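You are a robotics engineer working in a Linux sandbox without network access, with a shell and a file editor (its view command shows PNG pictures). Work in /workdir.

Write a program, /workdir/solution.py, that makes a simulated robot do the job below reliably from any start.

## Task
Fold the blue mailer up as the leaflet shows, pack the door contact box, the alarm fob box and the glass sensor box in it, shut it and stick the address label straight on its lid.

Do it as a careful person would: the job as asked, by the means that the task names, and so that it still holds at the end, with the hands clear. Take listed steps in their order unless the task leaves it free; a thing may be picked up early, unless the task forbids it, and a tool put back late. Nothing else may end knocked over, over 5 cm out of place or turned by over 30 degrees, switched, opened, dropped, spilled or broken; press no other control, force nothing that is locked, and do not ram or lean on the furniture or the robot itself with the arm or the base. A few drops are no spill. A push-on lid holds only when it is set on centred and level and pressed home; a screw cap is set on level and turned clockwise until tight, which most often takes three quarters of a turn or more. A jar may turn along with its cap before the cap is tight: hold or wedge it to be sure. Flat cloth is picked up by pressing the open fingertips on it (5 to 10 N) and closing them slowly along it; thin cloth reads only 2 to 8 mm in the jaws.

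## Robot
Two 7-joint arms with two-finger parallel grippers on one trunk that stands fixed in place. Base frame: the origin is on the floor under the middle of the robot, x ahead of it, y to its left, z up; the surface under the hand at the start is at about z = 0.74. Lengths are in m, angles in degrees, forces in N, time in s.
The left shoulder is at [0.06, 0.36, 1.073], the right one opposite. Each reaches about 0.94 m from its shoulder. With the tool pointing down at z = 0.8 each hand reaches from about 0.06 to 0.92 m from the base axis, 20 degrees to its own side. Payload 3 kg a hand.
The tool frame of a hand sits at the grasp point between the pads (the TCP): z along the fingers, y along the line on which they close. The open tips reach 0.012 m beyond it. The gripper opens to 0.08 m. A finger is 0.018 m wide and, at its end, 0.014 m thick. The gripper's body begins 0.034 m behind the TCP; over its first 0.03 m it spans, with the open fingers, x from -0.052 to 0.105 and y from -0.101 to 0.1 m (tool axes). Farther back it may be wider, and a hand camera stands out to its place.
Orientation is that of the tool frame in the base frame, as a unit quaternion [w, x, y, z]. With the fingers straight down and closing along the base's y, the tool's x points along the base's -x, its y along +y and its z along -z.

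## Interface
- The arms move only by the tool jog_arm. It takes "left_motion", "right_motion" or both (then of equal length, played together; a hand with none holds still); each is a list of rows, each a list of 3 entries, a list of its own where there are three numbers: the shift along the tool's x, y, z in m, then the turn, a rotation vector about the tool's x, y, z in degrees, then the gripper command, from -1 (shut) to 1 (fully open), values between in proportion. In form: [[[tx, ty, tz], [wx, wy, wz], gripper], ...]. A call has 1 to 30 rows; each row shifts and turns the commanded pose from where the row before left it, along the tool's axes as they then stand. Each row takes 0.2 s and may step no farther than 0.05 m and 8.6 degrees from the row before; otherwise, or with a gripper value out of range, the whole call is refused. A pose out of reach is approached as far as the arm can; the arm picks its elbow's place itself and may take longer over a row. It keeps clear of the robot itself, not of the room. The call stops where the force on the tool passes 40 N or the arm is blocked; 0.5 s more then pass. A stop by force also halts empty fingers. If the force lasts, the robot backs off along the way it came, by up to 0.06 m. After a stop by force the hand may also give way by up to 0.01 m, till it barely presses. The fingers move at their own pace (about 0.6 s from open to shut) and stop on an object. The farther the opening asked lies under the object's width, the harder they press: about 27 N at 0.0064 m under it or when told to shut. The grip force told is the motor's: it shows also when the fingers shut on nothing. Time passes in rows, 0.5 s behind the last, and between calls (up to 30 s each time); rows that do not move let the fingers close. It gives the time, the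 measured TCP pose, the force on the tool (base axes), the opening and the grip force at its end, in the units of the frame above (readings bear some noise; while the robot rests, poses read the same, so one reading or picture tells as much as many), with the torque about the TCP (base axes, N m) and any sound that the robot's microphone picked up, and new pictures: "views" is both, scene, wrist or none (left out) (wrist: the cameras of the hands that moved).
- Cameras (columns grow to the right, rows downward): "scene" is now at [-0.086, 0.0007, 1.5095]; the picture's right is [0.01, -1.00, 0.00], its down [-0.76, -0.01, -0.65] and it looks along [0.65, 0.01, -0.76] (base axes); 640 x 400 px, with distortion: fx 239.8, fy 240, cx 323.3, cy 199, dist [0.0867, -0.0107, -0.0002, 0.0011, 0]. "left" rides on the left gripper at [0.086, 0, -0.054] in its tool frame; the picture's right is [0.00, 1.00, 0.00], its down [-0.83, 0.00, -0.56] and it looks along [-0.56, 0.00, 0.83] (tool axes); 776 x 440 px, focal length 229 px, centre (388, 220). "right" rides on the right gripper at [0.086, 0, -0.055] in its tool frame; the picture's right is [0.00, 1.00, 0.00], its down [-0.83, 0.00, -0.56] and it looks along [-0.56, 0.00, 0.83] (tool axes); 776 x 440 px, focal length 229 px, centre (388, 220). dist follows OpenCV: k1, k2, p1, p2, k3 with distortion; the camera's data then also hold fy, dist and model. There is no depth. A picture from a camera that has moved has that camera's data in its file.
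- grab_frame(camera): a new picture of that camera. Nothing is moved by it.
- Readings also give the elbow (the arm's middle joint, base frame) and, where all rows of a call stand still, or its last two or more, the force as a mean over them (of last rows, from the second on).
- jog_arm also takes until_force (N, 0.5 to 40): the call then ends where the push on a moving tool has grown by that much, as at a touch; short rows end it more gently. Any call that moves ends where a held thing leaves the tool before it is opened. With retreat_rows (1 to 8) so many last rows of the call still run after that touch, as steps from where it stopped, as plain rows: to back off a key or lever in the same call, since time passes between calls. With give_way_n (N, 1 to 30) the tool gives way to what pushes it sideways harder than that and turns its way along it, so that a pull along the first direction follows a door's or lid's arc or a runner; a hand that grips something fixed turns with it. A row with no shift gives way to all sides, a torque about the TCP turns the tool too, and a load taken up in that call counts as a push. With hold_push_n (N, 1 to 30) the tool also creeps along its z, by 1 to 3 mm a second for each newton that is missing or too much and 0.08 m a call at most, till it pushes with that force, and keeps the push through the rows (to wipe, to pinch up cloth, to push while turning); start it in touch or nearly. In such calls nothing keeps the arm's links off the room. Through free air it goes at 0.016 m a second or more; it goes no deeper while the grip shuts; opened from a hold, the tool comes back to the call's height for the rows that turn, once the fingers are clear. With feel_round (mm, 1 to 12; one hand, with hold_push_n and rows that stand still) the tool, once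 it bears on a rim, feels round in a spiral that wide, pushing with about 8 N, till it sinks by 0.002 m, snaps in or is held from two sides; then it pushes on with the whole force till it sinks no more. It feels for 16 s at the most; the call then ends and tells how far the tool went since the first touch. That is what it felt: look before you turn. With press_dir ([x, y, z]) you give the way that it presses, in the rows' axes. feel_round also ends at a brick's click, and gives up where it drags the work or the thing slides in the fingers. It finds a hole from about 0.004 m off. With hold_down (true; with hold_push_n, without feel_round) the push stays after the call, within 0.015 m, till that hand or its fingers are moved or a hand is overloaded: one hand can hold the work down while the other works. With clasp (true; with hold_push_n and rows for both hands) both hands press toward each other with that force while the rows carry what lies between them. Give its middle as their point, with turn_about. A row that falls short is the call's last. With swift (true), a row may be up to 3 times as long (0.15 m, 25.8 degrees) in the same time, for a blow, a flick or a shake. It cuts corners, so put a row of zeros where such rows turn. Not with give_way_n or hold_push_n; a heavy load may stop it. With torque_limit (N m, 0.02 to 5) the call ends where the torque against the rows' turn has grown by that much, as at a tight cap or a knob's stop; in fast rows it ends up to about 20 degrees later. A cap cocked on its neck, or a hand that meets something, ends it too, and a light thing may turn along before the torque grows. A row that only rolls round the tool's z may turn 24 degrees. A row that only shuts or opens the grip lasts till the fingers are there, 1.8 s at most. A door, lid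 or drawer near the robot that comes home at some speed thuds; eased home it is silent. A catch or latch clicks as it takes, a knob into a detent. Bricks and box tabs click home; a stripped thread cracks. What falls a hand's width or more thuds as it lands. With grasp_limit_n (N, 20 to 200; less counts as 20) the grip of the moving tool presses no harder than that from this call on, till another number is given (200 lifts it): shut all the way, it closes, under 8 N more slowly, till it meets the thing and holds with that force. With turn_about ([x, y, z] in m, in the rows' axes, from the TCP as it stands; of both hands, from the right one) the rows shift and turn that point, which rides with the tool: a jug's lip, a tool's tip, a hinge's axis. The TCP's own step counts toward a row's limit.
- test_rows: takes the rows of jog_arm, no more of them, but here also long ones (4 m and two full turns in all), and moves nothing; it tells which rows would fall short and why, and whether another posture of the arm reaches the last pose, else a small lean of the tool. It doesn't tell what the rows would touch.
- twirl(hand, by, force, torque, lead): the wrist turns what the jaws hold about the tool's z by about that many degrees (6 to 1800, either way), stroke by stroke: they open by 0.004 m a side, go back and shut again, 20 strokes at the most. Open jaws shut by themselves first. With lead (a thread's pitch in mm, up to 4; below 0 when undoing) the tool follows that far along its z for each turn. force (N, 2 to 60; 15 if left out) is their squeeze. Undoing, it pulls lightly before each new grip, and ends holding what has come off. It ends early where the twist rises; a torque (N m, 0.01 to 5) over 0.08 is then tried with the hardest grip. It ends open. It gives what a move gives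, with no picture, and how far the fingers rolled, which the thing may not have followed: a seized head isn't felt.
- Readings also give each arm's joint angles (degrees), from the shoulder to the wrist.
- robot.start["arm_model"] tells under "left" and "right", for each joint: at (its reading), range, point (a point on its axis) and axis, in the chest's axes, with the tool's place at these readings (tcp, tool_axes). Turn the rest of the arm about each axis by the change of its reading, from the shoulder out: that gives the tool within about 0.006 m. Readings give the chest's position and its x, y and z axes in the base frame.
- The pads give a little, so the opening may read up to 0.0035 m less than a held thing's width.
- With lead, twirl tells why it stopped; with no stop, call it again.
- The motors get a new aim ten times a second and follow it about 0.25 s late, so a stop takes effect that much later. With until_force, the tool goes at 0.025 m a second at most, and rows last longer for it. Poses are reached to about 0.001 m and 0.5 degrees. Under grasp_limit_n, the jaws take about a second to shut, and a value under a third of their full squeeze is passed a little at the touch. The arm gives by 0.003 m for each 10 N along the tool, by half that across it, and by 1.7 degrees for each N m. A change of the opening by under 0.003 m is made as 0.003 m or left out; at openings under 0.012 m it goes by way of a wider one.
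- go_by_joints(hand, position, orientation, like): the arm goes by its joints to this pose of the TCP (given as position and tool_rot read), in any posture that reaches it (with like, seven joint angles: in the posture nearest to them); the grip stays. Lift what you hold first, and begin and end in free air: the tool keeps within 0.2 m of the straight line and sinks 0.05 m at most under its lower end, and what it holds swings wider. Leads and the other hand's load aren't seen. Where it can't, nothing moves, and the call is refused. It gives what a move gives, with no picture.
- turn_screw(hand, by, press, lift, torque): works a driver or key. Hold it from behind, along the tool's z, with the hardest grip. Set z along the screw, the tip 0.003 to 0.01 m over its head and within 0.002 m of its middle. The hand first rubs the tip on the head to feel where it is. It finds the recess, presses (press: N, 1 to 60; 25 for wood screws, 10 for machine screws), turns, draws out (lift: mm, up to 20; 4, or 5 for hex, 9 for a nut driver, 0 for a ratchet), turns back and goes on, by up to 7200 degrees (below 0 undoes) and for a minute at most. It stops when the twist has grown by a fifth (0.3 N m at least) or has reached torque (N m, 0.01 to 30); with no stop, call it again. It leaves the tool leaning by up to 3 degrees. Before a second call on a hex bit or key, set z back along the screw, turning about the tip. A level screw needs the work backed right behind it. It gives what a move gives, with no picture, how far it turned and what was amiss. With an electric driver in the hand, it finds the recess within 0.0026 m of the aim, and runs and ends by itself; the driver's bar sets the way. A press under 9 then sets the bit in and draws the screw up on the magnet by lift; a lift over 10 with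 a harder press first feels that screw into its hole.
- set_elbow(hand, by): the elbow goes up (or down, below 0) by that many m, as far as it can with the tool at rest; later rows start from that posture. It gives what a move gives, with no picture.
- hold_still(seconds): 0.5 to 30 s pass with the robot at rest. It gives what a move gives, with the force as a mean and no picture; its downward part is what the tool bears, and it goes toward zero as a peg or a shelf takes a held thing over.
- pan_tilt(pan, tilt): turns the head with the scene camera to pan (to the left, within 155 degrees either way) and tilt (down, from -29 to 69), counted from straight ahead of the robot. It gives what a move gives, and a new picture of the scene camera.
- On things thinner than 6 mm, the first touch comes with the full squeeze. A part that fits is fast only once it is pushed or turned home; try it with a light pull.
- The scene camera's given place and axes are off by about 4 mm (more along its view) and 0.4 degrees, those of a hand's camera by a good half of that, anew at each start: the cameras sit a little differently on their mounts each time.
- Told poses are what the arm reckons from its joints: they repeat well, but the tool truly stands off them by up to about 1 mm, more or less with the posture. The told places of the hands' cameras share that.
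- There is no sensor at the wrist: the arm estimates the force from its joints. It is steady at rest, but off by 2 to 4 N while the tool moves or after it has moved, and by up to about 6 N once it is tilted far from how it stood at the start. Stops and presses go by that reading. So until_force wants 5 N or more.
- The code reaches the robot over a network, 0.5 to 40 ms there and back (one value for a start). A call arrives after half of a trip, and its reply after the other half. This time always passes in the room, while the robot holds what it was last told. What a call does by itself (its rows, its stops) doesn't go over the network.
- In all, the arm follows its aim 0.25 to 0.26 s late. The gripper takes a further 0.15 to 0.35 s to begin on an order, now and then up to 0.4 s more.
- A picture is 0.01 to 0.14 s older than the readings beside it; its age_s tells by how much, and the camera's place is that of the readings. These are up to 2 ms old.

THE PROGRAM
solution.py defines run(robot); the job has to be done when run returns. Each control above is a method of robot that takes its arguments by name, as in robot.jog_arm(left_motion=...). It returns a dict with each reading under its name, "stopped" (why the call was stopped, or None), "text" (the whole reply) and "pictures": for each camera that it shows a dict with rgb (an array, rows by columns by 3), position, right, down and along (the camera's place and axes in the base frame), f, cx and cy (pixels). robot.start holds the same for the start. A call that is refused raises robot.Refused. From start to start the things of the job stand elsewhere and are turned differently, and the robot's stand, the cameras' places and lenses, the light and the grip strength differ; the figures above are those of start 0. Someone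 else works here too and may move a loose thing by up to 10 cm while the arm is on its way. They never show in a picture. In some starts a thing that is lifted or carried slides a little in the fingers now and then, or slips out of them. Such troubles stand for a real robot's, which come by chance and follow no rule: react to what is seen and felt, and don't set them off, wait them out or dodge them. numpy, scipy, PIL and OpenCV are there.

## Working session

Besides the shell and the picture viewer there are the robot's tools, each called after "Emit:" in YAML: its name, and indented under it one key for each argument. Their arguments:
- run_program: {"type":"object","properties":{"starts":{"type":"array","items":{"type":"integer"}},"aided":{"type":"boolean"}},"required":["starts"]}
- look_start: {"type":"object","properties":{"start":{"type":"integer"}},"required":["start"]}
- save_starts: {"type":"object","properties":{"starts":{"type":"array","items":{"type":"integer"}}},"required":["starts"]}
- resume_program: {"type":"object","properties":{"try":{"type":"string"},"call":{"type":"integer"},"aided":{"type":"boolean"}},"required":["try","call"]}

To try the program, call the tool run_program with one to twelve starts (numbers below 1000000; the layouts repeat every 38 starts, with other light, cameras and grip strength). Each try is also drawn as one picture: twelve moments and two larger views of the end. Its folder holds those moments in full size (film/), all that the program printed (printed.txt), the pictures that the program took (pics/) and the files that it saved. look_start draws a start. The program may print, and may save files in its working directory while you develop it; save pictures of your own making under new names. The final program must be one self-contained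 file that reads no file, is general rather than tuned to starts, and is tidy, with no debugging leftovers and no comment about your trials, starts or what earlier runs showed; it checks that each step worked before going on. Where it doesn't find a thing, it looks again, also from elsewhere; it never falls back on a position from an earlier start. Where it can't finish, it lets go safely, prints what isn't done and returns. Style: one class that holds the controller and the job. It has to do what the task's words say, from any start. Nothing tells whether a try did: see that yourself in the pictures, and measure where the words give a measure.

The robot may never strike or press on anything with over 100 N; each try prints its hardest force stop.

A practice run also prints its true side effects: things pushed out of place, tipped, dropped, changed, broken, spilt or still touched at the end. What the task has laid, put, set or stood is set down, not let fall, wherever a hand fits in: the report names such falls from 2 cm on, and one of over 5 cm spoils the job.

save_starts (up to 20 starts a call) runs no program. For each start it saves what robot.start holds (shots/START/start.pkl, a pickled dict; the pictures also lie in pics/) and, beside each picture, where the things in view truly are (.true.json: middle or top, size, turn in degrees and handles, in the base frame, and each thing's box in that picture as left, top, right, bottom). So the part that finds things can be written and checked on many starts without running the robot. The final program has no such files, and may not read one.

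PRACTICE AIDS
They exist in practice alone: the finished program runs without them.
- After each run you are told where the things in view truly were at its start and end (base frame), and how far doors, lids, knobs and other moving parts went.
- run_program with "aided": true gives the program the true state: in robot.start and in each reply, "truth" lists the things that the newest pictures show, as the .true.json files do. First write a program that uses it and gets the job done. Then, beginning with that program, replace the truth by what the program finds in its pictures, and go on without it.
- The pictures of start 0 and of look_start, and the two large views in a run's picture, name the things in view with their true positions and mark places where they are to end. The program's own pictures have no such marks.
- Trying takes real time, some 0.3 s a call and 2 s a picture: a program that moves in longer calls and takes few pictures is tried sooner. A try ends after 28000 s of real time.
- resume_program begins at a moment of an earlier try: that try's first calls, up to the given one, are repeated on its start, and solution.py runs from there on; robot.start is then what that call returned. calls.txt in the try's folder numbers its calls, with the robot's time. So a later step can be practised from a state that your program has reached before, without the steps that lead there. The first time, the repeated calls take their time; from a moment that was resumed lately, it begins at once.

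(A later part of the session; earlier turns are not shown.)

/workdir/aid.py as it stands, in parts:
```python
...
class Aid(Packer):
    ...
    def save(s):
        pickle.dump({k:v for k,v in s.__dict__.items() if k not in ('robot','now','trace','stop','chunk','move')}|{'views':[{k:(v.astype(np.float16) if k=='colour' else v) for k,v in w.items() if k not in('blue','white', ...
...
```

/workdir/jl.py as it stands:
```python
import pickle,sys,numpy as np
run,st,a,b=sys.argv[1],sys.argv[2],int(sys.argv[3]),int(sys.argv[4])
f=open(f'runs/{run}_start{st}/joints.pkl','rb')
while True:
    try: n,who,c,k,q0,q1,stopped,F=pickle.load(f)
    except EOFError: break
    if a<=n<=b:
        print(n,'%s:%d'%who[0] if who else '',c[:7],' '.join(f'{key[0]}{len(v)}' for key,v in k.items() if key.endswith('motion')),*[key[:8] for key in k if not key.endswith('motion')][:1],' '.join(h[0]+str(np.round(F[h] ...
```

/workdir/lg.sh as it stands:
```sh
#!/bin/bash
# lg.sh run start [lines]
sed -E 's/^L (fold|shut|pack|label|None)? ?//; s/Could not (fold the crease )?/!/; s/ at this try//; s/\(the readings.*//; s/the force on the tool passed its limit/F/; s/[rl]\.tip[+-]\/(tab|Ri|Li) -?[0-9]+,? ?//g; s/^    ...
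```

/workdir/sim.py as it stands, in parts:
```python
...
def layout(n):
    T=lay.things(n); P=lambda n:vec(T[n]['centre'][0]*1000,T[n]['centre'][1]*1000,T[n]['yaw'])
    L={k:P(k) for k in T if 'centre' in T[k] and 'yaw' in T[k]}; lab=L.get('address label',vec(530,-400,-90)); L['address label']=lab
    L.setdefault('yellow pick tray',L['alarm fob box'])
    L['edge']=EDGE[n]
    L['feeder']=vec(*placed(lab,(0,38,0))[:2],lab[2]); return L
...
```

```bash
cd /workdir; grep -n 'self.pin("wall"\|self.pin("corner"\|self.pin("front"' sol_072.py sol_071.py; for s in 90 97; do ./lg.sh 072 $s 99 | grep -B2 -A1 '^!\|TROUBLE' | cut -c1-200 | head -24; done; echo; ./lg.sh 077 1046 2000 | grep -n 'c2[0-9] \|c3[0-9] \|c6[0-9] \|c7[0-9] \|survey' | cut -c1-170 | tail -28
```

```text
sol_072.py:864:            self.pin("wall", 26, [(-140, -24, 130), (-90, -24, 80)], ry(-26) @ ALONG_FAR, 32, (9, 0, 12))
sol_072.py:1070:        self.pin("front", 22, [(-34, -110, 150), (-34, -95, 88), (-34, -59, 78)], ALONG_FAR, 52, (0, -33, 12))
sol_072.py:1081:        self.pin("corner", 26, [(-160, -40, 150), (-90, -40, 80)], ry(-40) @ ALONG_FAR, 6, (9, 0, 12))
sol_071.py:839:            self.pin("wall", 26, [(-140, -24, 130), (-90, -24, 80)], ry(-26) @ ALONG_FAR, 32, (9, 0, 12))
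sol_071.py:1054:        self.pin("front", 22, [(-34, -110, 150), (-34, -95, 88), (-34, -59, 78)], ALONG_FAR, 52, (0, -33, 12))
sol_071.py:1062:        self.pin("corner", 26, [(-160, -40, 150), (-90, -40, 80)], ry(-40) @ ALONG_FAR, 6, (9, 0, 12))
survey c6 [558 -51 -60] 382 e[1.3 -0.8 0.3] tray? lab[2.7 3.4 -0.9]
> 12 [('peel', 798)] left hand out of reach, approached as far as the arm can: row 14 (row 14: the arm would meet the other arm; sh
!front: a pose is out of reach
at c12 [] M[0.2 -0.9 0.4] l[81.7 -147.9 56.8] f[2 0 1] w0 r[-46.2 17.5 8.4] f[0 -6 29] w0
--
c21 1.00 e[1.6 -1 0.4] F-0/0 Rf1/0 Lf-1/0
> 27 [('peel', 798)] left hand out of reach, approached as far as the arm can: row 18 (row 18: the arm would meet the other arm; sh
!front: a pose is out of reach
at c27 [] M[0.9 -1.2 0.3] l[61.1 -148.1 43] f[1 0 1] w0 r[-45.3 18 8.6] f[0 -5 27] w0
--
c263 0.84 e[2.1 -0.2 0.4] B88/91 T6/0 Rf-7/-14 Rb88/9 Lt80/93 Li100/86
c276 0.82 e[0.2 0.8 -0.1] F88/90 Rf88/90 Rb88/9 Lt80/93 Li100/86
!outer+: stopped in row 4 (right hand): F at 55 N 
at c287 [F85 Lf90 Rf90 Lo90 Lt92 B88 Rt3 Lb90 Li87 Lw-8 Ri87 Rb10 L-19 Rw-2] M[18.5 3.5 -2.1] r[134.8 -0.3 80.4] f[0 -1 -1] w30 l[-64 -26.8 42.7] f[-2 0 4] w33
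   ~ l.body/F -0, l.body/B 2, l.body/L -12, l.body/Lo -1, l.body/Lt -2, l.body/Li 0, l.body/Lf 1, l.body/Lb 4, l.body/Lw -12, l.fin-/F 2, l.root-/F 1, l[34,16,-7,148,88,23,-145] r[21,21,19,136,58,17,-
c295 0.88 e[1.7 -0.1 0.5] F88/87 B88/87 Ro11/1 Rt4/1 Ri5/54 Rf88/90 Rb88/10 Lt80/92 Li100/87
!outer+: stopped in row 22 (right hand): F at 46 N 
at c301 [F88 Rt1 Lw-5 Ri54 L-17] M[8.4 1 2.6] r[267.8 -0.2 6.6] f[-3 -6 12] w0 l[-76.6 -22.8 56.4] f[-1 0 3] w32
--
c309 0.82 e[2.4 -0.1 0] F88/88 B88/88 Ro-4/1 Rt-27/1 Ri96/54 Rf90/90 Rb90/10 Lt80/93 Li100/86
make_room c318 0.89 e[1.2 0.2 -0.1] Rt-29/1 Ri94/54 Rb90/9 Lt80/93 Li100/86 at[461 81 -90]
!outer+: stopped in row 24 (right hand): F at 43 N 
at c324 [F90] M[-0.1 1.4 -0.6] r[258.3 0.1 8.6] f[-2 0 0] w0 l[-80.2 -25 77.8] f[-1 1 3] w33
   ~ l.body/L 1, l.body/Lw -2, l.tip+/Lo 4, l.tip+/Lt 0, l.tip-/Lo 4, l.tip-/Lt 0, l.tip-/Lf 2, l[32,10,-6,150,72,25,-131] r[11,25,12,142,78,19,-54]
tuck:1133 c463 [L55 T66] M[-1 -17.8 -0.7] l[25.8 -52.3 141.9] f[1 1 0] w78 r[-148.6 0.5 298.9] f[1 1 0] w80
c468 0.78 e[-1.4 0.2 0.3] L57/55 T63/66 Rt80/93 Ri100/86 Lt80/85 Li100/94
TROUBLE could not tuck the flap in [101, 5, 1057, 710]
at c468 [] M[-1.4 0.2 0.3] l[150.1 -15.6 298.7] f[2 -1 -1] w78 r[-149.2 -19.7 299.2] f[1 0 0] w80

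22:carry:768 c30 [] M[-1.1 0.2 0.6] r[39.6 -60.8 88.4] f[-1 0 1] w40 l[-151.3 0.3 299.7] f[0 -1 0] w80
23:carry:769 c31 [] M[-1.1 0.2 0.6] r[40.5 -61.1 43.2] f[1 -1 1] w40 l[-151.3 0.4 299.6] f[0 1 0] w80
24:carry:770 c32 [F90] M[-1.8 2.1 0.6] r[40.6 -61.2 43.2] f[1 -1 1] w3
25:carry:777 c33 [] M[-26 93.6 -18.4] r[39.7 -60.9 44] f[0 -1 0] w3 l[-168.3 140.5 299.7] f[0 0 0] w80
26:carry:779 c34 [F85] M[-1 1.4 0] r[39.6 -61 44] f[0 -1 0] w40 l[-168.3 140.5 299.6] f[0 1 -1] w80
27:carry:780 c35 [] M[-1 1.4 0] r[100.4 -76.1 213.4] f[-1 1 0] w40
28:park:550 c36 [] M[-1 1.4 0] r[150 0.7 298.7] f[-1 1 -2] w79 l[-150.7 -0.6 298.8] f[0 1 0] w80
29:make_room c38 0.98 e[-1.5 -0.6 -0.5] Rf-9/-14 at[443 6 -90]
30:pin:563 c39 [] M[-1.5 -0.6 -0.5] l[150.3 -0.1 299.2] f[0 -1 1] w80 r[-62.8 198.6 83.9] f[-1 1 -2] w0
50:swing:850 c60 [B40 Lw43] M[-0.9 -1.8 -0.6] l[110.1 153.8 117.6] f[1 1 -7] w3 r[-19.9 4 5.4] f[-5 -2 25] w0
51:swing:850 c61 [B30 Lw40] M[-0.9 -2.8 -0.6] l[111.6 175.4 97.2] f[0 4 1] w3 r[-19.8 4.5 5.5] f[-3 -2 25] w0
52:unpin:583 c62 [L2] M[-2.9 -1.8 -0.6] l[111.4 174.7 97.1] f[1 -1 -3] w3 r[-21.3 2.8 24.1] f[0 0 -2] w0
53:unpin:584 c63 [B28] M[-2.9 -1.8 -0.6] l[111.3 174.7 97.1] f[1 1 -2] w3 r[-58.9 11.3 170.4] f[1 0 -1] w0
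54:park:550 c64 [] M[-2.9 -1.8 -0.6] l[111.3 174.7 97.1] f[2 0 0] w3 r[-148.4 1.4 299.8] f[0 2 -2] w80
55:pin:563 c65 [] M[-2.9 -1.8 -0.6] l[111.3 174.7 97.1] f[-1 0 -2] w3 r[-223.9 1.1 85.8] f[1 -1 0] w50
56:pin:564 c66 [] M[-2.9 -1.8 -0.6] l[111.3 174.7 97.1] f[0 0 -2] w3 r[-224 0.5 26.7] f[2 1 0] w50
58:at c66 [] M[-2.9 -1.8 -0.6] l[111.3 174.7 97.1] f[0 0 -2] w3
60:back_off:595 c67 [Lw38] M[-2.9 -0.8 -0.6] l[111.3 174.7 97] f[0 1 -2] w15 r[-224 0.7 26.8] f[2 0 1] w50
61:back_off:596 c68 [L-0 Lw31] M[-1.9 0.2 -2.6] l[161.7 174 146] f[-1 1 -3] w15 r[-224.3 0.6 26.8] f[2 0 1] w50
62:park:550 c69 [B17] M[-1.9 0.2 -2.6] l[150.1 0.5 298.3] f[1 1 -1] w78 r[-224.4 0.4 26.8] f[0 2 0] w50
63:back_off:595 c71 [] M[-1.9 1.2 -2.6] l[149.7 0.1 299.3] f[0 -1 0] w78
64:back_off:596 c72 [] M[-2 -0.8 -2.6] l[149.6 0.2 299.3] f[0 0 -2] w78 r[-209.8 0.4 94.8] f[2 2 -1] w62
65:park:550 c73 [] M[-2 -0.8 -2.6] l[149.7 0.2 299.3] f[0 0 -1] w78 r[-150.2 0.4 299.5] f[1 2 -2] w78
66:c75 0.84 e[-1.5 -1.7 -0.5] B-1/17 L0/-0 Rb-0/0 Rw-0/0 Lb-0/0 Lw31/31
67:pin:563 c76 [] M[-1.5 -1.7 -0.5] l[150.2 6.7 299.2] f[1 -1 -1] w78 r[-60.7 198.5 85.4] f[0 1 -1] w0
68:pin:564 c77 [] M[-1.5 -1.7 -0.5] l[150.3 6.8 299.2] f[1 -1 -1] w78 r[-60.3 198.3 10.6] f[1 2 2] w0
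69:pin:566 c78 [] M[-1.5 -1.7 -0.5] l[150.3 6.6 299.3] f[1 -1 -1] w78 r[-61 198.7 6.2] f[1 -1 2] w0
70:pin:567 c79 [] M[-1.5 -1.7 -0.5] l[150.2 5.8 299.7] f[1 -1 -1] w78 r[-60.9 198.7 5.8] f[-5 -11 23] w0
```

```bash
cd /workdir; for s in 1038 1046 1059 1047 1050 1043 1052 1037; do echo "== $s"; ./lg.sh 077 $s 2000 | grep 'survey\|make_room' | grep -v ':' | cut -c1-150; done; ./lg.sh 077 1046 2000 | sed -n '/c41[0-9] /,/c436 /p' | cut -c1-150
```

```text
== 1038
survey c6 [468 -74 -90] 236 e[0.6 0.2 -0.3] tray[-0.6 -2.9 -0.6] lab[-1.7 1.4 0.2]
make_room c38 0.98 e[0.5 0.3 -0] at[443 -45 -90]
make_room c202 0.97 e[0.4 0 0.2] at[464 81 -90]
make_room c320 0.98 e[-0.2 0.5 -0.2] at[468 40 -90]
make_room c380 0.97 e[-0.2 -0.1 0.1] at[464 81 -90]
== 1046
survey c6 [536 31 -110] 332 e[-1.6 0.2 0.2] tray[-0.7 -2.5 0] lab[-1.3 1.2 0.5]
make_room c38 0.98 e[-1.5 -0.6 -0.5] Rf-9/-14 at[443 6 -90]
make_room c214 0.92 e[-0.8 0.4 -0.2] at[445 96 -90]
make_room c295 0.94 e[-0.4 1 -0.1] at[464 80 -90]
make_room c366 0.94 e[-1.2 0.9 -0] at[445 95 -90]
== 1059
survey c6 [546 40 -57] 382 e[2.4 -0.5 -0.2] tray[-5.4 -2.6 0.2] lab[2.7 5.8 0.2]
make_room c38 0.96 e[1.3 1.3 0] at[469 20 -90]
make_room c200 0.93 e[2.5 1.5 0.1] Rf-6/-12 at[464 90 -90]
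== 1047
survey c7 [372 -11 -80] 236 e[0.1 1.9 0.1] tray[-3.6 -0.5 0.6] lab[-2.6 0.7 -0.1]
make_room c39 0.99 e[-0.7 1.9 -0.3] at[348 -9 -90]
make_room c98 0.93 e[0.2 2.7 -0.2] at[470 -0 -90]
make_room c240 0.96 e[0.8 1.8 0.3] at[466 131 -90]
== 1050
survey c6 [392 45 -112] 236 e[-0.3 1.2 0.5] tray[3.2 4 0.6] lab[-2.4 0.8 -0.7]
make_room c38 1.00 e[0.1 1 0.3] at[339 51 -91]
make_room c97 0.97 e[-0.1 2 0] at[466 54 -90]
make_room c184 0.97 e[-0 1.1 0.4] at[454 185 -89]
make_room c290 1.00 e[-0.8 1 0.3] at[463 79 -90]
make_room c364 0.93 e[-1.5 2.3 -0.2] at[460 184 -90]
== 1043
survey c6 [597 -139 -111] 385 e[-0.5 -0.6 -0.3] tray[-0.7 0.3 0.4] lab[4.3 -1.2 -1.7]
make_room c38 0.99 e[-0.6 -0.1 -0.1] at[466 -100 -90]
make_room c199 0.90 e[0.4 -0.1 -0.1] at[466 41 -90]
make_room c281 0.93 e[-0.2 -0.1 -0.2] at[459 -20 -90]
== 1052
survey c6 [452 10 -133] 284 e[-0.2 -0.2 -0.3] tray[-2.2 0.8 0.3] lab[6.8 1.8 -0.8]
make_room c41 0.98 e[-0.3 0.5 -0.3] at[391 -37 -90]
make_room c127 0.95 e[0.2 1.3 0.2] at[473 -55 -90]
make_room c227 0.96 e[0.1 1.1 0.4] at[465 80 -90]
make_room c320 0.85 e[0.7 1.2 0.4] Ro49/89 Rt77/48 Ri99/69 at[466 79 -90]
== 1037
survey c6 [558 -81 -122] 430 e[-2 -0.9 0.3] tray[-1.5 0.2 -0.3] lab[-1 2 -0.7]
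make_room c39 0.99 e[-1.7 -0.1 -0.3] at[504 -44 -90]
make_room c180 0.98 e[-1.9 0.5 0.1] at[506 81 -90]
bend_flap:1134 c410 [L-22 T54] M[0.2 -0.8 0.2] l[40.1 88.1 206.4] f[3 1 0] w3 r[-90.5 -40.6 75] f[-7 -4 23] w6
bend_flap:1135 c411 [L-30] M[1.2 -0.8 0.2] l[39.7 88.1 206.4] f[-1 -2 -1] w50 r[-90.4 -40.6 74.9] f[-9 -4 24] w6
bend_flap:1136 c412 [] M[1.2 -0.8 0.2] l[118.8 38.7 310.5] f[-1 0 -1] w50 r[-90.1 -40.3 74.9] f[-6 -4 24] w7
park:550 c413 [] M[1.2 -0.8 0.2] l[149.5 -1 299.2] f[0 1 -1] w78 r[-90.1 -40.2 74.8] f[-6 -3 24] w7
c415 0.91 e[-0.9 0.4 -0.3] L-27/-30 T59/54 Rw96/88 Lw95/88
pin:559 c416 [] M[-0.9 0.4 -0.3] l[148 -3.4 299.4] f[-1 1 2] w78 r[-92.6 -40.5 74.7] f[-6 -4 24] w7
tuck:1161 c417 [] M[-0.9 0.4 -0.3] l[26.1 143.2 195.2] f[0 2 0] w55
tuck:1162 c418 [T116] M[-0.9 0.4 -0.3] l[25.8 108 162.4] f[2 1 3] w55 r[-92.5 -40.5 74.6] f[-8 -2 24] w7
tuck:1163 c419 [L17 T114] M[-0.9 0.4 -0.3] l[25.6 13.1 143.9] f[3 1 3] w56 r[-92.5 -40.4 74.6] f[-8 -2 24] w7
tuck:1164 c420 [L26 T121] M[0.1 0.4 -0.3] l[24.8 5.9 144.8] f[-1 3 1] w38 r[-92.4 -40.3 74.6] f[-7 -2 24] w7
tuck:1164 c421 [] M[0.1 0.4 -0.3] l[24.8 5.6 144.9] f[0 3 0] w38 r[-92.3 -40.3 74.6] f[-8 -2 24] w7
tuck:1165 c422 [L66] M[0.1 0.4 -0.3] l[25.2 -28.8 96] f[1 -3 5] w37 r[-92.3 -40.2 74.6] f[-7 -1 23] w7
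tuck:1166 c423 [T106] M[0.1 0.4 -0.3] l[25.4 -46.5 95.6] f[-2 3 2] w78 r[-92.2 -40.2 74.6] f[-7 -1 24] w7
tuck:1167 c424 [L84 T95] M[0.1 0.4 -0.3] l[25 -53.7 75.5] f[1 2 3] w78
tuck:1168 c425 [F89 L90 T89] M[0.1 0.4 -0.3] l[24.8 -54.7 68.1] f[-1 0 4] w78
tuck:1170 c427 [] M[0.1 0.4 -0.3] l[25 -54.2 72.5] f[0 0 -1] w78 r[-92 -40.1 74.7] f[-7 -1 24] w7
tuck:1171 c428 [] M[0.1 0.4 -0.3] l[25.3 -54.2 143.2] f[0 -1 -2] w78 r[-92 -40.1 74.6] f[-7 -3 27] w7
unpin:583 c429 [] M[1.1 0.4 -0.3] l[25.5 -53.7 142.8] f[-1 0 0] w78 r[-91 -41.7 92.3] f[0 1 -4] w7
unpin:584 c430 [] M[1.1 0.4 -0.3] l[25.8 -53.5 142.7] f[0 0 1] w78 r[-165.5 -41.5 149.9] f[0 0 -1] w7
park:550 c431 [] M[1.1 0.4 -0.3] l[25.7 -53.7 142.8] f[0 1 0] w78 r[-149.5 0.2 298.9] f[0 -1 -2] w80
park:550 c432 [] M[1.1 0.4 -0.3] l[149.6 1 299.4] f[-1 0 -2] w78 r[-149.5 -0 298.8] f[0 1 -1] w80
shut:1094 c433 [] M[1.1 0.4 -0.3] l[150 1 159.3] f[1 0 0] w78 r[-149.5 -0.2 158.7] f[1 -1 0] w80
park:550 c436 [] M[1.1 0.4 -0.3] l[149.8 0.7 299.6] f[0 1 -3] w78 r[-149.7 -0.5 298.9] f[-1 -1 -2] w80
```

```bash
cd /workdir; tail -24 runs/076_start1047/calls.txt | tr '\n' ';'; echo; ls runs/076_start1047/pics | grep png | tr '\n' ' '; echo; ./lg.sh 077 1047 2000 | sed -n '/c8[3-9] /,/c101 /p' | cut -c1-170; tail -26 runs/076_start1050/calls.txt | tr '\n' ';'; ls runs/076_start1050/film
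```

```text
85 248.3 s go_by_joints;86 248.3 s grab_frame;87 250.7 s jog_arm;88 253.0 s jog_arm;89 255.5 s jog_arm;90 259.4 s jog_arm;91 261.7 s jog_arm;92 263.2 s jog_arm;93 268.9 s jog_arm;94 270.4 s jog_arm;95 273.7 s jog_arm;96 276.0 s jog_arm;97 276.0 s grab_frame;98 276.1 s grab_frame;99 276.4 s grab_frame;100 276.5 s grab_frame;101 279.7 s jog_arm;102 279.7 s grab_frame;103 279.8 s grab_frame;104 281.9 s jog_arm;105 284.8 s jog_arm;106 284.8 s grab_frame;107 284.9 s grab_frame;108 287.0 s jog_arm;
000_left.png 000_right.png 000_scene.png 002_left.png 003_right.png 007_left.png 008_right.png 015_left.png 042_left.png 043_right.png 054_left.png 055_right.png 061_left.png 114_left.png 127_left.png 128_right.png 129_left.png 130_right.png 132_left.png 133_right.png 137_left.png 138_right.png 
raise_back:903 c83 [] M[-2.1 2.6 -1.3] l[184.3 115.7 160.5] f[0 -1 -1] w40 r[-225.6 0.2 4.8] f[0 -4 19] w52
park:550 c84 [] M[-2.1 2.6 -1.3] l[149.8 80 299.7] f[1 -1 -1] w79
c86 1.00 e[0.5 1.6 -0.5] B82/83 L-19/-19 Rb-15/-13 Rw-4/0 Lb-7/-13 Lw-4/-4
unpin:583 c87 [] M[0.5 2.6 -0.5] l[151.7 84 298.9] f[0 0 -2] w79 r[-223.8 -2.3 26.8] f[1 -1 0] w51
unpin:584 c88 [] M[0.5 2.6 -0.5] l[151.7 84 298.9] f[-1 -1 -2] w79 r[-220.9 -2 201] f[0 -2 0] w51
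park:550 c89 [] M[0.5 2.6 -0.5] l[151.8 83.9 298.9] f[1 0 -2] w79 r[-148.7 81.2 299.2] f[0 -2 -1] w78
carry:768 c90 [] M[0.5 2.6 -0.5] l[40.7 -62.5 87.2] f[1 1 1] w39 r[-148.8 81.2 299.2] f[0 1 0] w78
carry:769 c91 [] M[0.5 2.6 -0.5] l[41.5 -62.7 42.5] f[0 1 0] w39
carry:770 c92 [B81 F90] M[0.5 3.6 -0.5] l[41.6 -62.7 42.5] f[0 1 0] w3 r[-148.8 81.3 299.2] f[0 1 0] w78
carry:777 c93 [B78] M[11.4 -119.4 0.5] l[41.2 -62.5 43] f[1 1 1] w3 r[-159.5 -40.7 299.2] f[0 1 1] w78
carry:779 c94 [F86] M[0 4 0] l[41.2 -62.5 43] f[0 1 1] w40
carry:780 c95 [] M[0 4 0] l[100.4 -77 212.9] f[0 2 0] w40 r[-159.6 -40.7 299.2] f[1 0 0] w78
park:550 c96 [] M[0 4 0] l[150.2 0.6 298.3] f[0 -1 -2] w79 r[-148.3 0.8 299] f[1 -1 0] w78
make_room c98 0.93 e[0.2 2.7 -0.2] at[470 -0 -90]
pin:563 c99 [] M[0.2 2.7 -0.2] l[150.2 1.2 298.3] f[0 1 -2] w79 r[-224.2 0.8 85.4] f[1 0 1] w50
pin:564 c100 [] M[0.2 2.7 -0.2] l[150.3 1.2 298.3] f[0 0 -2] w79 r[-224.9 0.4 11.5] f[0 -1 2] w50
pin:566 c101 [] M[0.2 2.7 -0.2] l[150.2 1.2 298.3] f[0 0 -2] w79 r[-225.3 0.7 6.1] f[1 0 0] w50
82 237.3 s jog_arm;83 240.6 s jog_arm;84 242.9 s go_by_joints;85 242.9 s grab_frame;86 245.3 s jog_arm;87 247.7 s jog_arm;88 250.2 s jog_arm;89 254.2 s jog_arm;90 256.5 s jog_arm;91 258.0 s jog_arm;92 264.0 s jog_arm;93 265.5 s jog_arm;94 267.2 s jog_arm;95 270.5 s jog_arm;96 270.6 s grab_frame;97 270.6 s grab_frame;98 270.9 s grab_frame;99 271.0 s grab_frame;100 274.3 s jog_arm;101 274.3 s grab_frame;102 274.3 s grab_frame;103 276.5 s jog_arm;104 279.4 s jog_arm;105 279.4 s grab_frame;106 279.4 s grab_frame;107 281.6 s jog_arm;00_0s.png
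01_19s.png
02_37s.png
03_54s.png
04_75s.png
05_96s.png
06_112s.png
07_144s.png
08_173s.png
09_211s.png
10_250s.png
11_282s.png
```

```bash
cd /workdir; cat sim.py; sed -n 1,200p model.py | head -70
```

```text
"""Kinematic dry run of the program: joint margins, arm-arm distance, hand against feeder / tray."""
import pickle,inspect,sys,arm,model,lay,lib
from sol import *
import sol
from aid import SH
np.set_printoptions(suppress=True,precision=0,linewidth=200)
STEPS=('survey','carry','raise_front','take_wing','raise_back','fold_ear','upright','roll_side','pick','put','fold_wing','bend_flap','tuck','press_lid','take_label','stick_label','label')
def surf(w):
    return np.concatenate([model._surf(vec(*c),vec(*e),R)[::7] for n,(c,e,R) in model.parts(w).items()]+[vec(*itertools.product(*zip(-vec(*e),vec(*e))))@R.T+c for c,e,R in model.parts(w).values()])
SURF={w:surf(w) for w in (0,20,40,60,80)}
def seg(a,b,c,d):
    t=np.linspace(0,1,8)[:,None]; return np.linalg.norm((a+(b-a)*t)[:,None]-(c+(d-c)*t)[None],axis=2).min()
class Bot:
    class Refused(Exception): pass
    def __init__(s):
        s.start=pickle.load(open('/workdir/shots/37/start.pkl','rb')); s.q={h:vec(*s.start[h+'_joint angles']) for h in HANDS}; s.w={h:80. for h in HANDS}
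        s.aim={h:arm.fk(h,s.q[h])[:2] for h in HANDS}; s.t=0; s.rec=[]; s.start=s.reply(); s.err={h:0 for h in HANDS}
    def reply(s):
        r={'text':'','stopped':None,'clock':s.t}
        for h in HANDS:
            p,R=s.aim[h]; r.update({h+'_position':p,h+'_tool_rot':lib.mq(R),h+'_width':s.w[h]/1000,h+'_contact_force':[0,0,0],h+'_joint angles':s.q[h]})
        return r
    def tag(s):
        f=sys._getframe(); names=[]
        while f: 
            if f.f_code.co_filename.endswith('sol.py'): names.append((f.f_code.co_name,f.f_lineno,f.f_locals.get('wall')))
            f=f.f_back
        st=next((n+(w[0] if isinstance(w,str) else '') for n,_,w in names if n in STEPS),'look')
        sub=next(((n,l) for n,l,_ in names if n not in('call','feel','bear','move','go','leave','grip','withdraw','push')),('',0))
        return st,sub
    def jog_arm(s,left_motion=None,right_motion=None,**o):
        M={h:m for h,m in zip(HANDS,(left_motion,right_motion)) if m}; tag=s.tag()
        for i in range(len(next(iter(M.values())))):
            for h,m in M.items():
                t,w,g=m[i]; p,R=s.aim[h]; n=1+int(max(np.linalg.norm(t)/.02,np.linalg.norm(w)/4))
                assert np.linalg.norm(t)<.0501 and np.linalg.norm(w)<8.6
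                for k in range(1,n+1):
                    P,Q=p+R@vec(*t)*k/n,R@turn(w,k/n); s.q[h],e,_=arm.ik(h,P,Q,s.q[h],2 if k==n else 1)
                if e>1: s.q[h],e,_=arm.ik(h,P,Q,s.q[h],25)
                s.aim[h]=(P,Q); s.w[h]=(g+1)*40; s.err[h]=e
            s.t+=.2; s.rec.append((tag,s.b.side,s.b.mailer.copy(),{h:(s.aim[h],s.w[h],s.q[h],s.err[h]) for h in HANDS},list(M),{**s.b.angles,**s.b.locked}))
        s.t+=.5; r=s.reply()
        if tag[1][0] in('latch','press') and tag[0]=='roll_side': r['text']='heard click'
        return r
    def go_by_joints(s,hand,position,orientation,like):
        q=vec(*like); p0,R0,*_=arm.fk(hand,q); p,R=vec(*position),lib.qm(orientation); rv=cv2.Rodrigues(R0.T@R)[0].ravel()
        for k in np.linspace(0,1,12)[1:]: q,e,_=arm.ik(hand,p0+(p-p0)*k,R0@cv2.Rodrigues(rv*k)[0],q,2)
        for k in range(40): q,e,_=arm.ik(hand,p,R,q,2,{**arm.PAR,'k':.2,'rest':vec(*like)})
        s.err[hand]=e
        s.q[hand]=q; s.aim[hand]=(p,R); s.t+=2; return s.reply()
    def hold_still(s,seconds): s.t+=seconds; return s.reply()
EDGE=pickle.load(open('/workdir/edges.pkl','rb'))
def layout(n):
    T=lay.things(n); P=lambda n:vec(T[n]['centre'][0]*1000,T[n]['centre'][1]*1000,T[n]['yaw'])
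    L={k:P(k) for k in T if 'centre' in T[k] and 'yaw' in T[k]}; lab=L.get('address label',vec(530,-400,-90)); L['address label']=lab
    L.setdefault('yellow pick tray',L['alarm fob box'])
    L['edge']=EDGE[n]
    L['feeder']=vec(*placed(lab,(0,38,0))[:2],lab[2]); return L
sol.locate=lambda v,t,f,g,*a:g
class Dry(Packer):
    def __init__(s,L):
        s.L=L; r=Bot(); r.b=s; super().__init__(r); s.packed=set(); s.labelled=False; s.carries=[]
    def survey(s):
        s.frame=vec(500,0,SQUARE); s.move(s.at((170,0,310),ACROSS,80),s.at((-170,0,310),ACROSS,80))
        s.frame=s.mailer=s.L['blue mailer']; s.tray=s.L['yellow pick tray']; s.feeder=s.L['feeder']
        reach=placed(s.mailer,np.concatenate(mailer_faces({})))[:,0]; s.free_span=s.L['edge'],reach.max(); s.park(*HANDS)
    def look(s,expected=None):
        s.park(*s.free_hands); s.angles.update({s.named(k):v for k,v in (expected or {}).items()}); s.frame=s.mailer
    def carry(s,goal): s.carries.append(goal[:2]); super().carry(goal)
    def find(s,hand,name,tint,faces,guess,reach,turns,cell,views=()):
        if not views: s.go(hand,(placed((*guess[:2],0),(0,0,310)),rz(SQUARE)@ACROSS,80))
        if 'label' in name: return s.L['address label']
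        p=s.L[name[4:]].copy(); p[2]=(p[2]-90-guess[2]+90)%180-90+guess[2]; return p
    def view(s,hand): return {'white':np.zeros((9,9),np.float32),'position':vec(0,0,0),'axes':np.eye(3),'f':1,'centre':vec(0,0)}
    def width(s,h): return max(s.now[h+'_width']*1000,3)
    def check_grip(s,n): pass
    def crowding(s,n,v): return 0
    def put(s,n): super().put(n); s.packed.add(n)
    def is_packed(s,n): return n in s.packed
    def stick_label(s): super().stick_label(); s.labelled=True
    def is_labelled(s): return s.labelled
    def move(s,near=None,far=None,step=40.,**o):
        if 'until_force' in o and sys._getframe(1).f_code.co_name=='peel':
            super().move(s.by(s.near,0,0,-4) if o['until_force']==5 else near[0]); return True
        return super().move(near,far,step,**o)
def body(h,q):
    p,R,P,A=arm.fk(h,q); return [(P[3],P[4],.062),(P[4],P[6],.055),(P[6],p-R[:,2]*.1,.05),(p-R[:,2]*.066-R[:,1]*.075,p-R[:,2]*.066+R[:,1]*.075,.036),(p-R[:,2]*.066,p-R[:,2]*.066+R[:,0]*.095,.025),(p-R[:,2]*.04,p,.02)]
def report(b,show=None):
    out={}
    for k,(tag,side,m,H,moved,ang) in enumerate(b.robot.rec):
        def put(kind,v,info=''):
            key=(tag[0]+'+-'[side<0],kind)
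            if key not in out or v<out[key][0]: out[key]=(v,info,tag[1])
        for h in moved:
            (p,R),w,q,e=H[h]; mg=np.minimum(q-arm.RG[:,0],arm.RG[:,1]-q)
            if k: put('v'+h[0],-np.abs(q-b.robot.rec[k-1][3][h][2]).max()*(tag==b.robot.rec[k-1][0] and tag[1][0]!='park'))
            put('m'+h[0],mg.min()-e*(e>1),f'@{mg.argmin()+1}'+(str(q) if show else ''))
            if p[2]<.74+.22 and k%2==0:
                pts=p*1000+SURF[int(round(w/20))*20]@R.T; z=pts[:,2]-740
                if (z<84).any() and tag[0]!='take_label': put('feeder',distance_to(pts[z<84],b.feeder,(-60,60,-59,59)),h[0])
                hi=16 if len(ang)>17 and 'flap' in ang or tag[0]=='fold_wing' else 27
                if (z<hi).any() and tag[0]!='pick': put('tray',distance_to(pts[z<hi],b.tray,(-75,75,-125,125)),h[0])
                if tag[0] not in('pick','take_label'): put('far',b.free_span[1]-np.r_[0,pts[z<230,0]].max(),h[0])
        if k%3==0 and np.linalg.norm(H['left'][0][0]-H['right'][0][0])<.4:
            A,B=[body(h,H[h][2]) for h in HANDS]
            d=min((1000*(seg(a[0],a[1],c[0],c[1])-a[2]-c[2]),i,j) for i,a in enumerate(A) for j,c in enumerate(B)); put('arms',d[0],f'{d[1]}{d[2]}')
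    return out
LIM={'vl':-30,'vr':-30,'ml':-1,'mr':-1,'feeder':12,'tray':8,'arms':25,'far':-15}
def dry(n,L=None,job=None,show=None,lim=LIM):
    b=Dry(L or layout(n)); o=''
    try: (job or (lambda b:(b.survey(),b.fold(),b.pack(),b.shut(),b.label())))(b)
    except Trouble as e: o='TROUBLE '+str(e)
    R=report(b,show)
    return f"{n} {b.L['blue mailer']} {' '.join(map(str,b.carries))} {b.robot.t:.0f}s {o} | "+'; '.join(f"{k[0]} {k[1]} {v[0]:.0f}_{v[1]}:{v[2][1]}" for k,v in R.items() if v[0]<lim[k[1]]),b
def one(n): return dry(n)[0]
if __name__=='__main__':
    from multiprocessing import Pool
    for o in Pool(2).imap(one,[int(a) for a in sys.argv[1:]] or range(38)): print(o.replace('.','').replace('[ ','[').replace('  ',' '),flush=True)
from lib import *
def sym(h): return h+[(-x,y) for x,y in h[::-1]]
def mir(p): return [(-x,y) for x,y in p[::-1]]
EAR=[(90,62),(141,62.5),(145,66),(145,112),(120,126),(90,128)]
RIGHT={'o':[(93.2,-60),(164.3,-60),(164.3,60),(93.2,60)],'t':[(164.3,-56),(171.1,-56),(171.1,56),(164.3,56)],
 'i':[(171.1,-56),(241,-53),(241,53),(171.1,56)],'b':EAR,'f':[(x,-y) for x,y in EAR[::-1]],
 'w':[(82,134),(95,136),(108,142),(120,151),(132,164),(144.5,182),(144.5,217),(82,239)]}
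PAN={'0':(None,None,None,sym([(93.2,-59),(93.2,59)])),
 'F':('0',(0,-59),(-1,0),sym([(0,-118),(7.5,-121),(11,-129),(90,-129),(90,-59)])[:-1]),
 'B':('0',(0,59),(1,0),sym([(90,59),(90,130)])),
 'L':('B',(0,130),(1,0),sym([(82.5,130),(82.5,245)])),
 'T':('L',(0,244.6),(1,0),sym([(77.5,244.6),(77.5,292),(75,301),(68,308),(58,310.5)]))}
for S,s in (('R',1),('L',-1)):
    for k,par,x in (('o','0',93.2),('t',S+'o',164.3),('i',S+'t',171.1),('f','F',89.9),('b','B',89.9),('w','L',82)):
        PAN[S+k]=(par,(s*x,0),(0,-s),RIGHT[k] if s>0 else mir(RIGHT[k]))
def frames(ang):
    """flat (x,y,z) -> folded, mm"""
    T={'0':(np.eye(3),np.zeros(3))}
    for k,(par,piv,ax,_) in PAN.items():
        if par is None: continue
        R=Rot.from_rotvec(V(*ax,0)*ang.get(k,0),degrees=True).as_matrix(); c=V(*piv,1.5)
        Rp,tp=T[par]; T[k]=(Rp@R,Rp@(c-R@c)+tp)
    return T
def on(ang,k,x,y,z=0):
    R,t=frames(ang)[k]; return R@V(x,y,z)+t
def _fill(poly,st=3):
    P=np.array(poly,np.float32); lo,hi=P.min(0),P.max(0)
    G=[(x,y) for x in np.arange(lo[0],hi[0],st) for y in np.arange(lo[1],hi[1],st) if cv2.pointPolygonTest(P,(float(x),float(y)),False)>0]
    for a,b in zip(P,np.roll(P,-1,0)):
        G+=list(np.linspace(a,b,int(np.linalg.norm(b-a)/2)+2))
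    return np.c_[np.array(G),np.full(len(G),1.5)]
FILL={k:_fill(v[3]) for k,v in PAN.items()}
def parts(w):
    h=w/2; c,s=np.cos(np.radians(34)),np.sin(np.radians(34))
    P={'body':((0,0,-66),(28,101,31),np.eye(3)),'rear':((-42,0,-68),(14,21,18),np.eye(3)),'cam':((95,0,-68),(21,21,12),ry(-34)),
       'arm':((55,0,-86),(32,10,5),ry(-20)),'wrist':((0,0,-180),(46,46,75),np.eye(3))}
    for n,g in (('+',1),('-',-1)):
        P['tip'+n]=((0,g*(h+7),2.5),(9,7,9.5),np.eye(3)); P['fin'+n]=((0,g*(h+15),-16),(10,4,11),rx(g*30)); P['root'+n]=((0,g*(h+17),-30),(10.5,8,6),np.eye(3))
    return P
def _surf(c,e,R):
    G=np.stack(np.meshgrid(*[np.linspace(-1,1,max(2,int(x/3))) for x in e]),-1).reshape(-1,3)
    G=G[np.abs(G).max(1)>.999]*e; return G@R.T+c
def dist(pts,c,e,R):
    q=np.abs((pts-c)@R)-e
    return (np.linalg.norm(np.maximum(q,0),axis=1)+np.minimum(q.max(1),0)).min()
def boxes(tcp,R,w): return {n:(tcp+R@V(*c),V(*e),R@Q) for n,(c,e,Q) in parts(w).items()}
def clear(hands,ang,lim=5,skip=()):
    """hands: {name:(tcp mm,R,w mm)} in the mailer frame"""
    T=frames(ang); out=[]; B={h:boxes(*v) for h,v in hands.items()}
    for h,bx in B.items():
        for n,b in bx.items():
            z=b[0][2]-np.abs(b[2][2])@b[1]
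            if z<lim: out.append(f'{h}.{n}/tab {z:.0f}')
            for k in PAN:
                d=dist(FILL[k]@T[k][0].T+T[k][1],*b)-1.5
                if d<lim: out.append(f'{h}.{n}/{k} {d:.0f}')
    if len(B)==2:
        a,b=B.values(); best=min((dist(_surf(*x),*y),n,m) for n,x in a.items() for m,y in b.items())
        if best[0]<40: out.append('HANDS %.0f %s/%s'%best)
    return ', '.join(o for o in out if not any(k in o for k in skip))
```

```bash
cd /workdir; python3 -c "
from PIL import Image
import glob
a=[Image.open(f'runs/076_start1047/pics/{n}.png') for n in ('114_left','127_left')]
b=sorted(glob.glob('runs/076_start1050/pics/*.png')); print([x[-13:] for x in b[-11:]])
a+=[Image.open(b[-9]),Image.open(b[-8]),Image.open('runs/076_start1050/film/10_250s.png').resize((704,440)),Image.open('runs/076_start1050/film/11_282s.png').resize((704,440))]
W=Image.new('RGB',(1552,1320))
for i,x in enumerate(a): W.paste(x,(i%2*776,i//2*440))
W.resize((1164,990)).save('tmp.png')"; cat runs/076_start1038/calls.txt | sed -n 25,45p | tr '\n' ';'
```

```text
['054_right.png', '/060_left.png', '/113_left.png', '/126_left.png', '127_right.png', '/128_left.png', '129_right.png', '/131_left.png', '132_right.png', '/136_left.png', '137_right.png']
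25 74.6 s jog_arm;26 79.1 s jog_arm;27 81.7 s go_by_joints;28 81.7 s grab_frame;29 81.8 s grab_frame;30 86.3 s jog_arm;31 88.7 s jog_arm;32 90.4 s jog_arm;33 93.9 s jog_arm;34 95.7 s jog_arm;35 99.0 s jog_arm;36 101.3 s jog_arm;37 101.3 s grab_frame;38 101.4 s grab_frame;39 106.2 s jog_arm;40 109.7 s jog_arm;41 111.1 s jog_arm;42 112.8 s jog_arm;43 112.8 s grab_frame;44 118.9 s jog_arm;45 122.3 s jog_arm;
```

View /workdir/tmp.png

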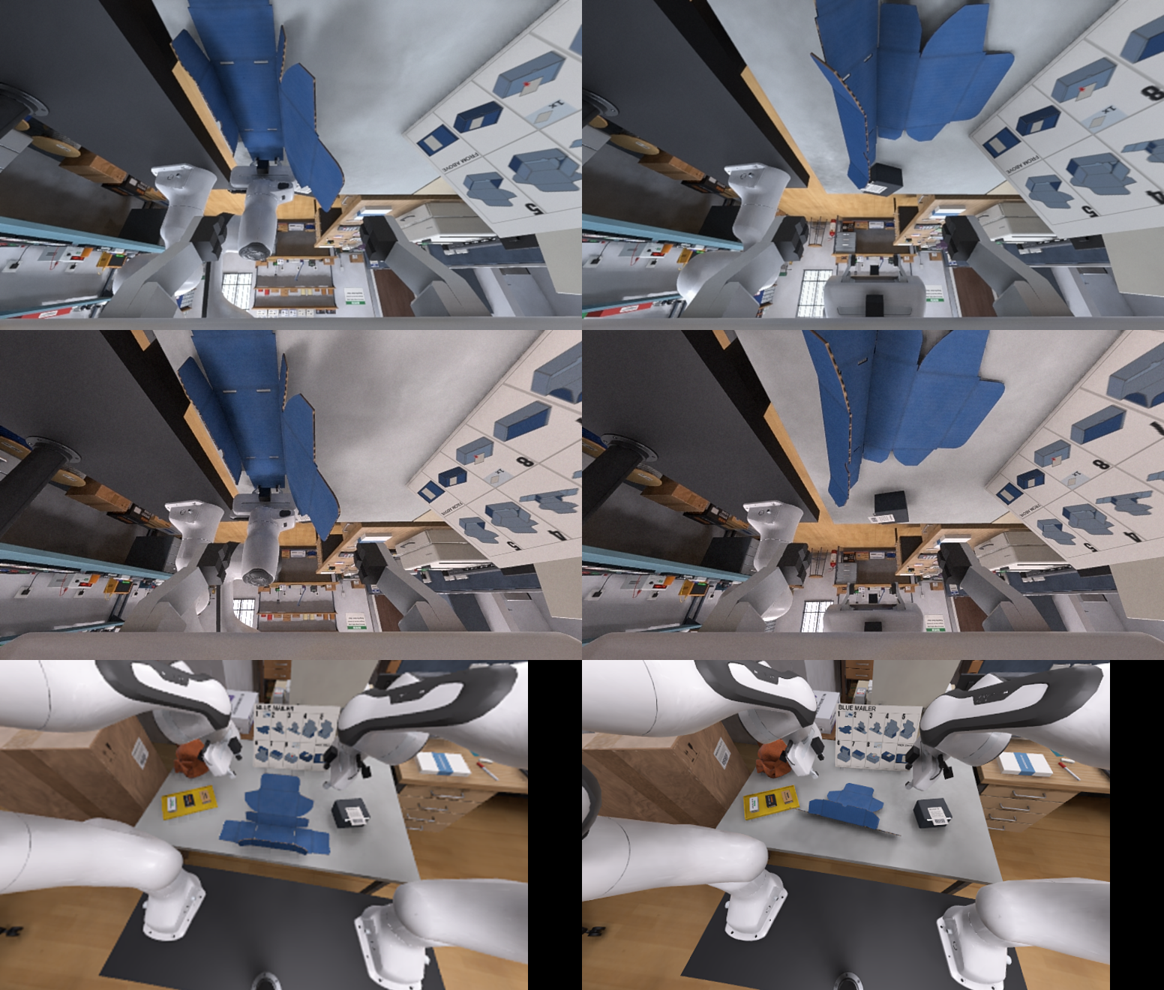

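```bash
cd /workdir; python3 -c "
import sim,numpy as np
L=[(sim.layout(n)['address label'].round().astype(int).tolist(),n) for n in range(38)]
print(' '.join(f'{n}:{p}'.replace(' ','') for p,n in sorted(L)))"; python3 jl.py 077 1038 450 468 q | cut -c1-150; for s in 1047 1050 1043; do python3 jl.py 077 $s 300 600 q | grep 'arrive\|take_label\|swing_arm' | cut -c1-100 | head -7; done; cat arm.py | head -50
```

```text
12:[395,-405,-70] 22:[416,-355,-107] 36:[452,-339,-90] 21:[465,-321,-116] 24:[465,-282,-75] 28:[467,-401,-64] 8:[469,-342,-61] 10:[475,-381,-94] 13:[483,-368,-89] 7:[490,-493,-85] 15:[490,-335,-77] 23:[491,-375,-76] 31:[512,-457,-125] 26:[515,-412,-66] 32:[516,-413,-64] 16:[532,-315,-58] 25:[535,-495,-101] 19:[539,-377,-69] 35:[541,-465,-73] 37:[544,-320,-125] 2:[550,-270,-72] 20:[562,-260,-107] 4:[580,-468,-104] 11:[581,-433,-87] 1:[585,-480,-99] 0:[587,-365,-119] 30:[588,-393,-117] 3:[589,-293,-114] 27:[591,-396,-73] 14:[593,-390,-85] 5:[601,-421,-83] 9:[603,-429,-65] 29:[615,-351,-119] 33:[618,-263,-104] 18:[644,-320,-76] 17:[647,-490,-83] 6:[652,-241,-111] 34:[657,-291,-123]
451 park:550 jog_arm l12 r12 l[0,1,1] r[0,0,-1]  l[28,-23,-18,148,22,52,-93] r[25,-13,6,140,33,44,-81]
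452 find:658 jog_arm r15 l[0,1,1] r[1,2,2]  l[28,-23,-18,148,22,52,-93] r[-15,-38,7,157,5,61,-12]
454 swing_arm:529 go_by_j  hand l[2,2,1] r[-1,1,0]  l[28,-23,-18,148,22,52,-93] r[-96,86,98,144,-99,62,-57]
455 arrive:1212 jog_arm r10 l[0,2,1] r[1,0,1] stopped in row 5 (right hand): t l[28,-23,-18,148,22,52,-93] r[-139,22,114,168,-55,-6,-81]
456 back_off:595 jog_arm r3 grasp_li l[0,2,1] r[0,0,1]  l[28,-23,-18,148,22,52,-93] r[-139,22,114,167,-56,-6,-81]
457 back_off:596 jog_arm r6 l[2,1,1] r[1,0,-1]  l[28,-23,-18,148,22,52,-93] r[-149,53,121,172,-58,22,-84]
458 park:550 jog_arm r14 l[1,2,1] r[1,-1,1]  l[28,-23,-18,148,22,52,-93] r[-85,28,117,142,-7,38,-53]
459 swing_arm:529 go_by_j  hand l[0,1,1] r[1,1,1]  l[28,-23,-18,148,22,52,-93] r[28,-12,2,140,33,44,-81]
462 find:658 jog_arm r15 l[0,0,0] r[-1,3,1]  l[28,-23,-18,148,22,52,-93] r[-13,-38,5,157,4,60,-11]
464 swing_arm:529 go_by_j  hand l[1,1,0] r[2,1,2]  l[28,-23,-18,148,22,52,-93] r[-12,6,1,124,-136,-25,22]
465 arrive:1212 jog_arm r10 l[1,1,1] r[2,2,2]  l[28,-23,-18,148,22,52,-93] r[-58,-6,11,174,-86,-33,-67]
467 take_label:1216 jog_arm r15 l[1,1,1] r[2,2,2]  l[28,-23,-18,148,22,52,-93] r[-58,-6,11,174,-86,-33,-67]
468 back_off:595 jog_arm r3 grasp_li l[1,1,1] r[2,2,2]  l[28,-23,-18,148,22,52,-93] r[-58,-6,11,174,-86,-33,-67]
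325 swing_arm:529 go_by_j  hand l[-1,2,13] r[1,0,1]  l[23,9,-7,152,68,28,-136] r[34,-6,1,134,31,42,-
430 swing_arm:529 go_by_j  hand l[0,-1,0] r[-3,-5,24]  l[16,-22,-15,146,23,57,-101] r[37,23,8,131,10
448 swing_arm:529 go_by_j  hand l[0,1,0] r[-1,0,-1]  l[16,-22,-15,146,24,57,-102] r[29,-7,7,134,32,4
455 swing_arm:529 go_by_j  hand l[0,-1,0] r[0,0,-2]  l[16,-22,-15,146,23,57,-101] r[-102,37,103,144,
456 arrive:1212 jog_arm r9 l[0,-1,1] r[-1,-1,1]  l[16,-22,-15,146,23,57,-101] r[-118,25,123,165,-99,
458 take_label:1216 jog_arm r15 l[-1,0,-1] r[-2,0,0]  l[16,-22,-15,146,23,57,-101] r[-114,-15,123,15
459 take_label:1217 jog_arm r11 l[0,0,0] r[-1,0,-1]  l[16,-22,-15,146,23,57,-101] r[-103,-7,108,154,
412 swing_arm:529 go_by_j  hand l[0,-2,-2] r[-3,-5,26]  l[10,-24,-16,147,22,60,-106] r[42,26,8,126,1
437 swing_arm:529 go_by_j  hand l[2,-2,-1] r[-1,0,1]  l[18,-24,-23,146,18,59,-104] r[-83,77,98,142,-
438 arrive:1212 jog_arm r9 l[1,-2,-2] r[0,-1,2]  l[18,-24,-23,146,18,59,-104] r[-110,34,100,163,-121
440 take_label:1216 jog_arm r15 l[0,-1,-1] r[0,-1,1]  l[18,-24,-23,146,18,59,-104] r[-85,47,71,157,-
441 take_label:1217 jog_arm r11 l[0,-2,-1] r[-2,-1,1]  l[18,-24,-23,146,18,59,-104] r[-89,42,77,157,
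442 take_label:1218 jog_arm r8 l[0,-2,-1] r[0,-1,2]  l[18,-24,-23,146,18,59,-104] r[-90,44,76,159,-1
443 take_label:1220 jog_arm r23 l[1,-2,-1] r[-2,0,0]  l[18,-24,-23,146,18,59,-104] r[-101,32,94,156,
380 swing_arm:529 go_by_j  hand l[1,1,-1] r[-5,-8,24]  l[26,-18,-3,144,31,48,-87] r[45,13,-18,149,97
404 swing_arm:529 go_by_j  hand l[0,0,0] r[2,0,-2]  l[41,-18,-17,145,24,46,-83] r[-103,86,96,134,-98
405 arrive:1212 jog_arm r7 l[0,0,-1] r[3,1,-1]  l[41,-18,-17,145,24,46,-83] r[-102,80,83,134,-107,47
407 take_label:1216 jog_arm r15 l[0,0,0] r[2,0,-1]  l[41,-18,-17,145,24,46,-83] r[-96,82,71,128,-118
408 take_label:1217 jog_arm r11 l[0,1,0] r[2,0,-2]  l[41,-18,-17,145,24,46,-83] r[-96,81,74,128,-113
409 take_label:1218 jog_arm r8 l[1,0,-1] r[1,-1,1]  l[41,-18,-17,145,24,46,-83] r[-98,81,73,130,-116
410 take_label:1220 jog_arm r23 l[0,0,-1] r[1,0,0]  l[41,-18,-17,145,24,46,-83] r[-95,78,82,127,-104
import pickle
from lib import *
AM=pickle.load(open('/workdir/shots/29/start.pkl','rb'))['arm_model']
CH=V(0,0,1.073)
RG=np.array(AM['left']['range']); MID=RG.mean(1); HALF=(RG[:,1]-RG[:,0])/2
MM={h:(np.array(m['point']),np.array(m['axis']),np.array(m['at']),np.array(m['tcp']),np.array(m['tool_axes']).T) for h,m in AM.items() if h in HANDS}
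def fk(h,q):
    pts,axs,at,tcp,T=MM[h]; R=np.eye(3); t=np.zeros(3); P=np.zeros((7,3));A=np.zeros((7,3))
    for i,d in enumerate(np.radians(q-at)):
        p=pts[i];a=axs[i]; P[i]=R@p+t; A[i]=R@a; Q=cv2.Rodrigues(a*d)[0]; t=t+R@(p-Q@p); R=R@Q
    return R@tcp+t+CH,R@T,P+CH,A
PAR=dict(k=0.0,lim=0.0,rest=V(0,-10,0,135,0,55,-45),w=V(1,1,1,1,1,1,1),pw=6)
def ik(h,p,R,q,n=3,par=PAR):
    q=q.copy()
    for i in range(n):
        p0,R0,P,A=fk(h,q); e=np.r_[p-p0,cv2.Rodrigues(R@R0.T)[0].ravel()*.3]
        J=np.vstack([np.cross(A,p0-P).T,A.T*.3]); free=np.ones(7)
        for _ in range(2):
            Jf=J*free; Ji=Jf.T@np.linalg.inv(Jf@Jf.T+1e-5*np.eye(6)); dq=Ji@e
            if i==0:
                u=(q-MID)/HALF; g=par['k']*par['w']*np.radians(par['rest']-q)-par['lim']*np.sign(u)*np.abs(u)**par['pw']
                dq=dq+(np.eye(7)-Ji@Jf)@(g*free)
            q1=q+np.degrees(dq*min(1,.3/max(np.abs(dq).max(),1e-9))); bad=(q1<RG[:,0]-1e-6)|(q1>RG[:,1]+1e-6)
            if not (bad&((q<=RG[:,0]+.01)|(q>=RG[:,1]-.01))).any(): break
            free[bad]=0
        q=np.clip(q1,RG[:,0],RG[:,1])
    return q,np.linalg.norm(e)*1000,np.minimum(q-RG[:,0],RG[:,1]-q)
```

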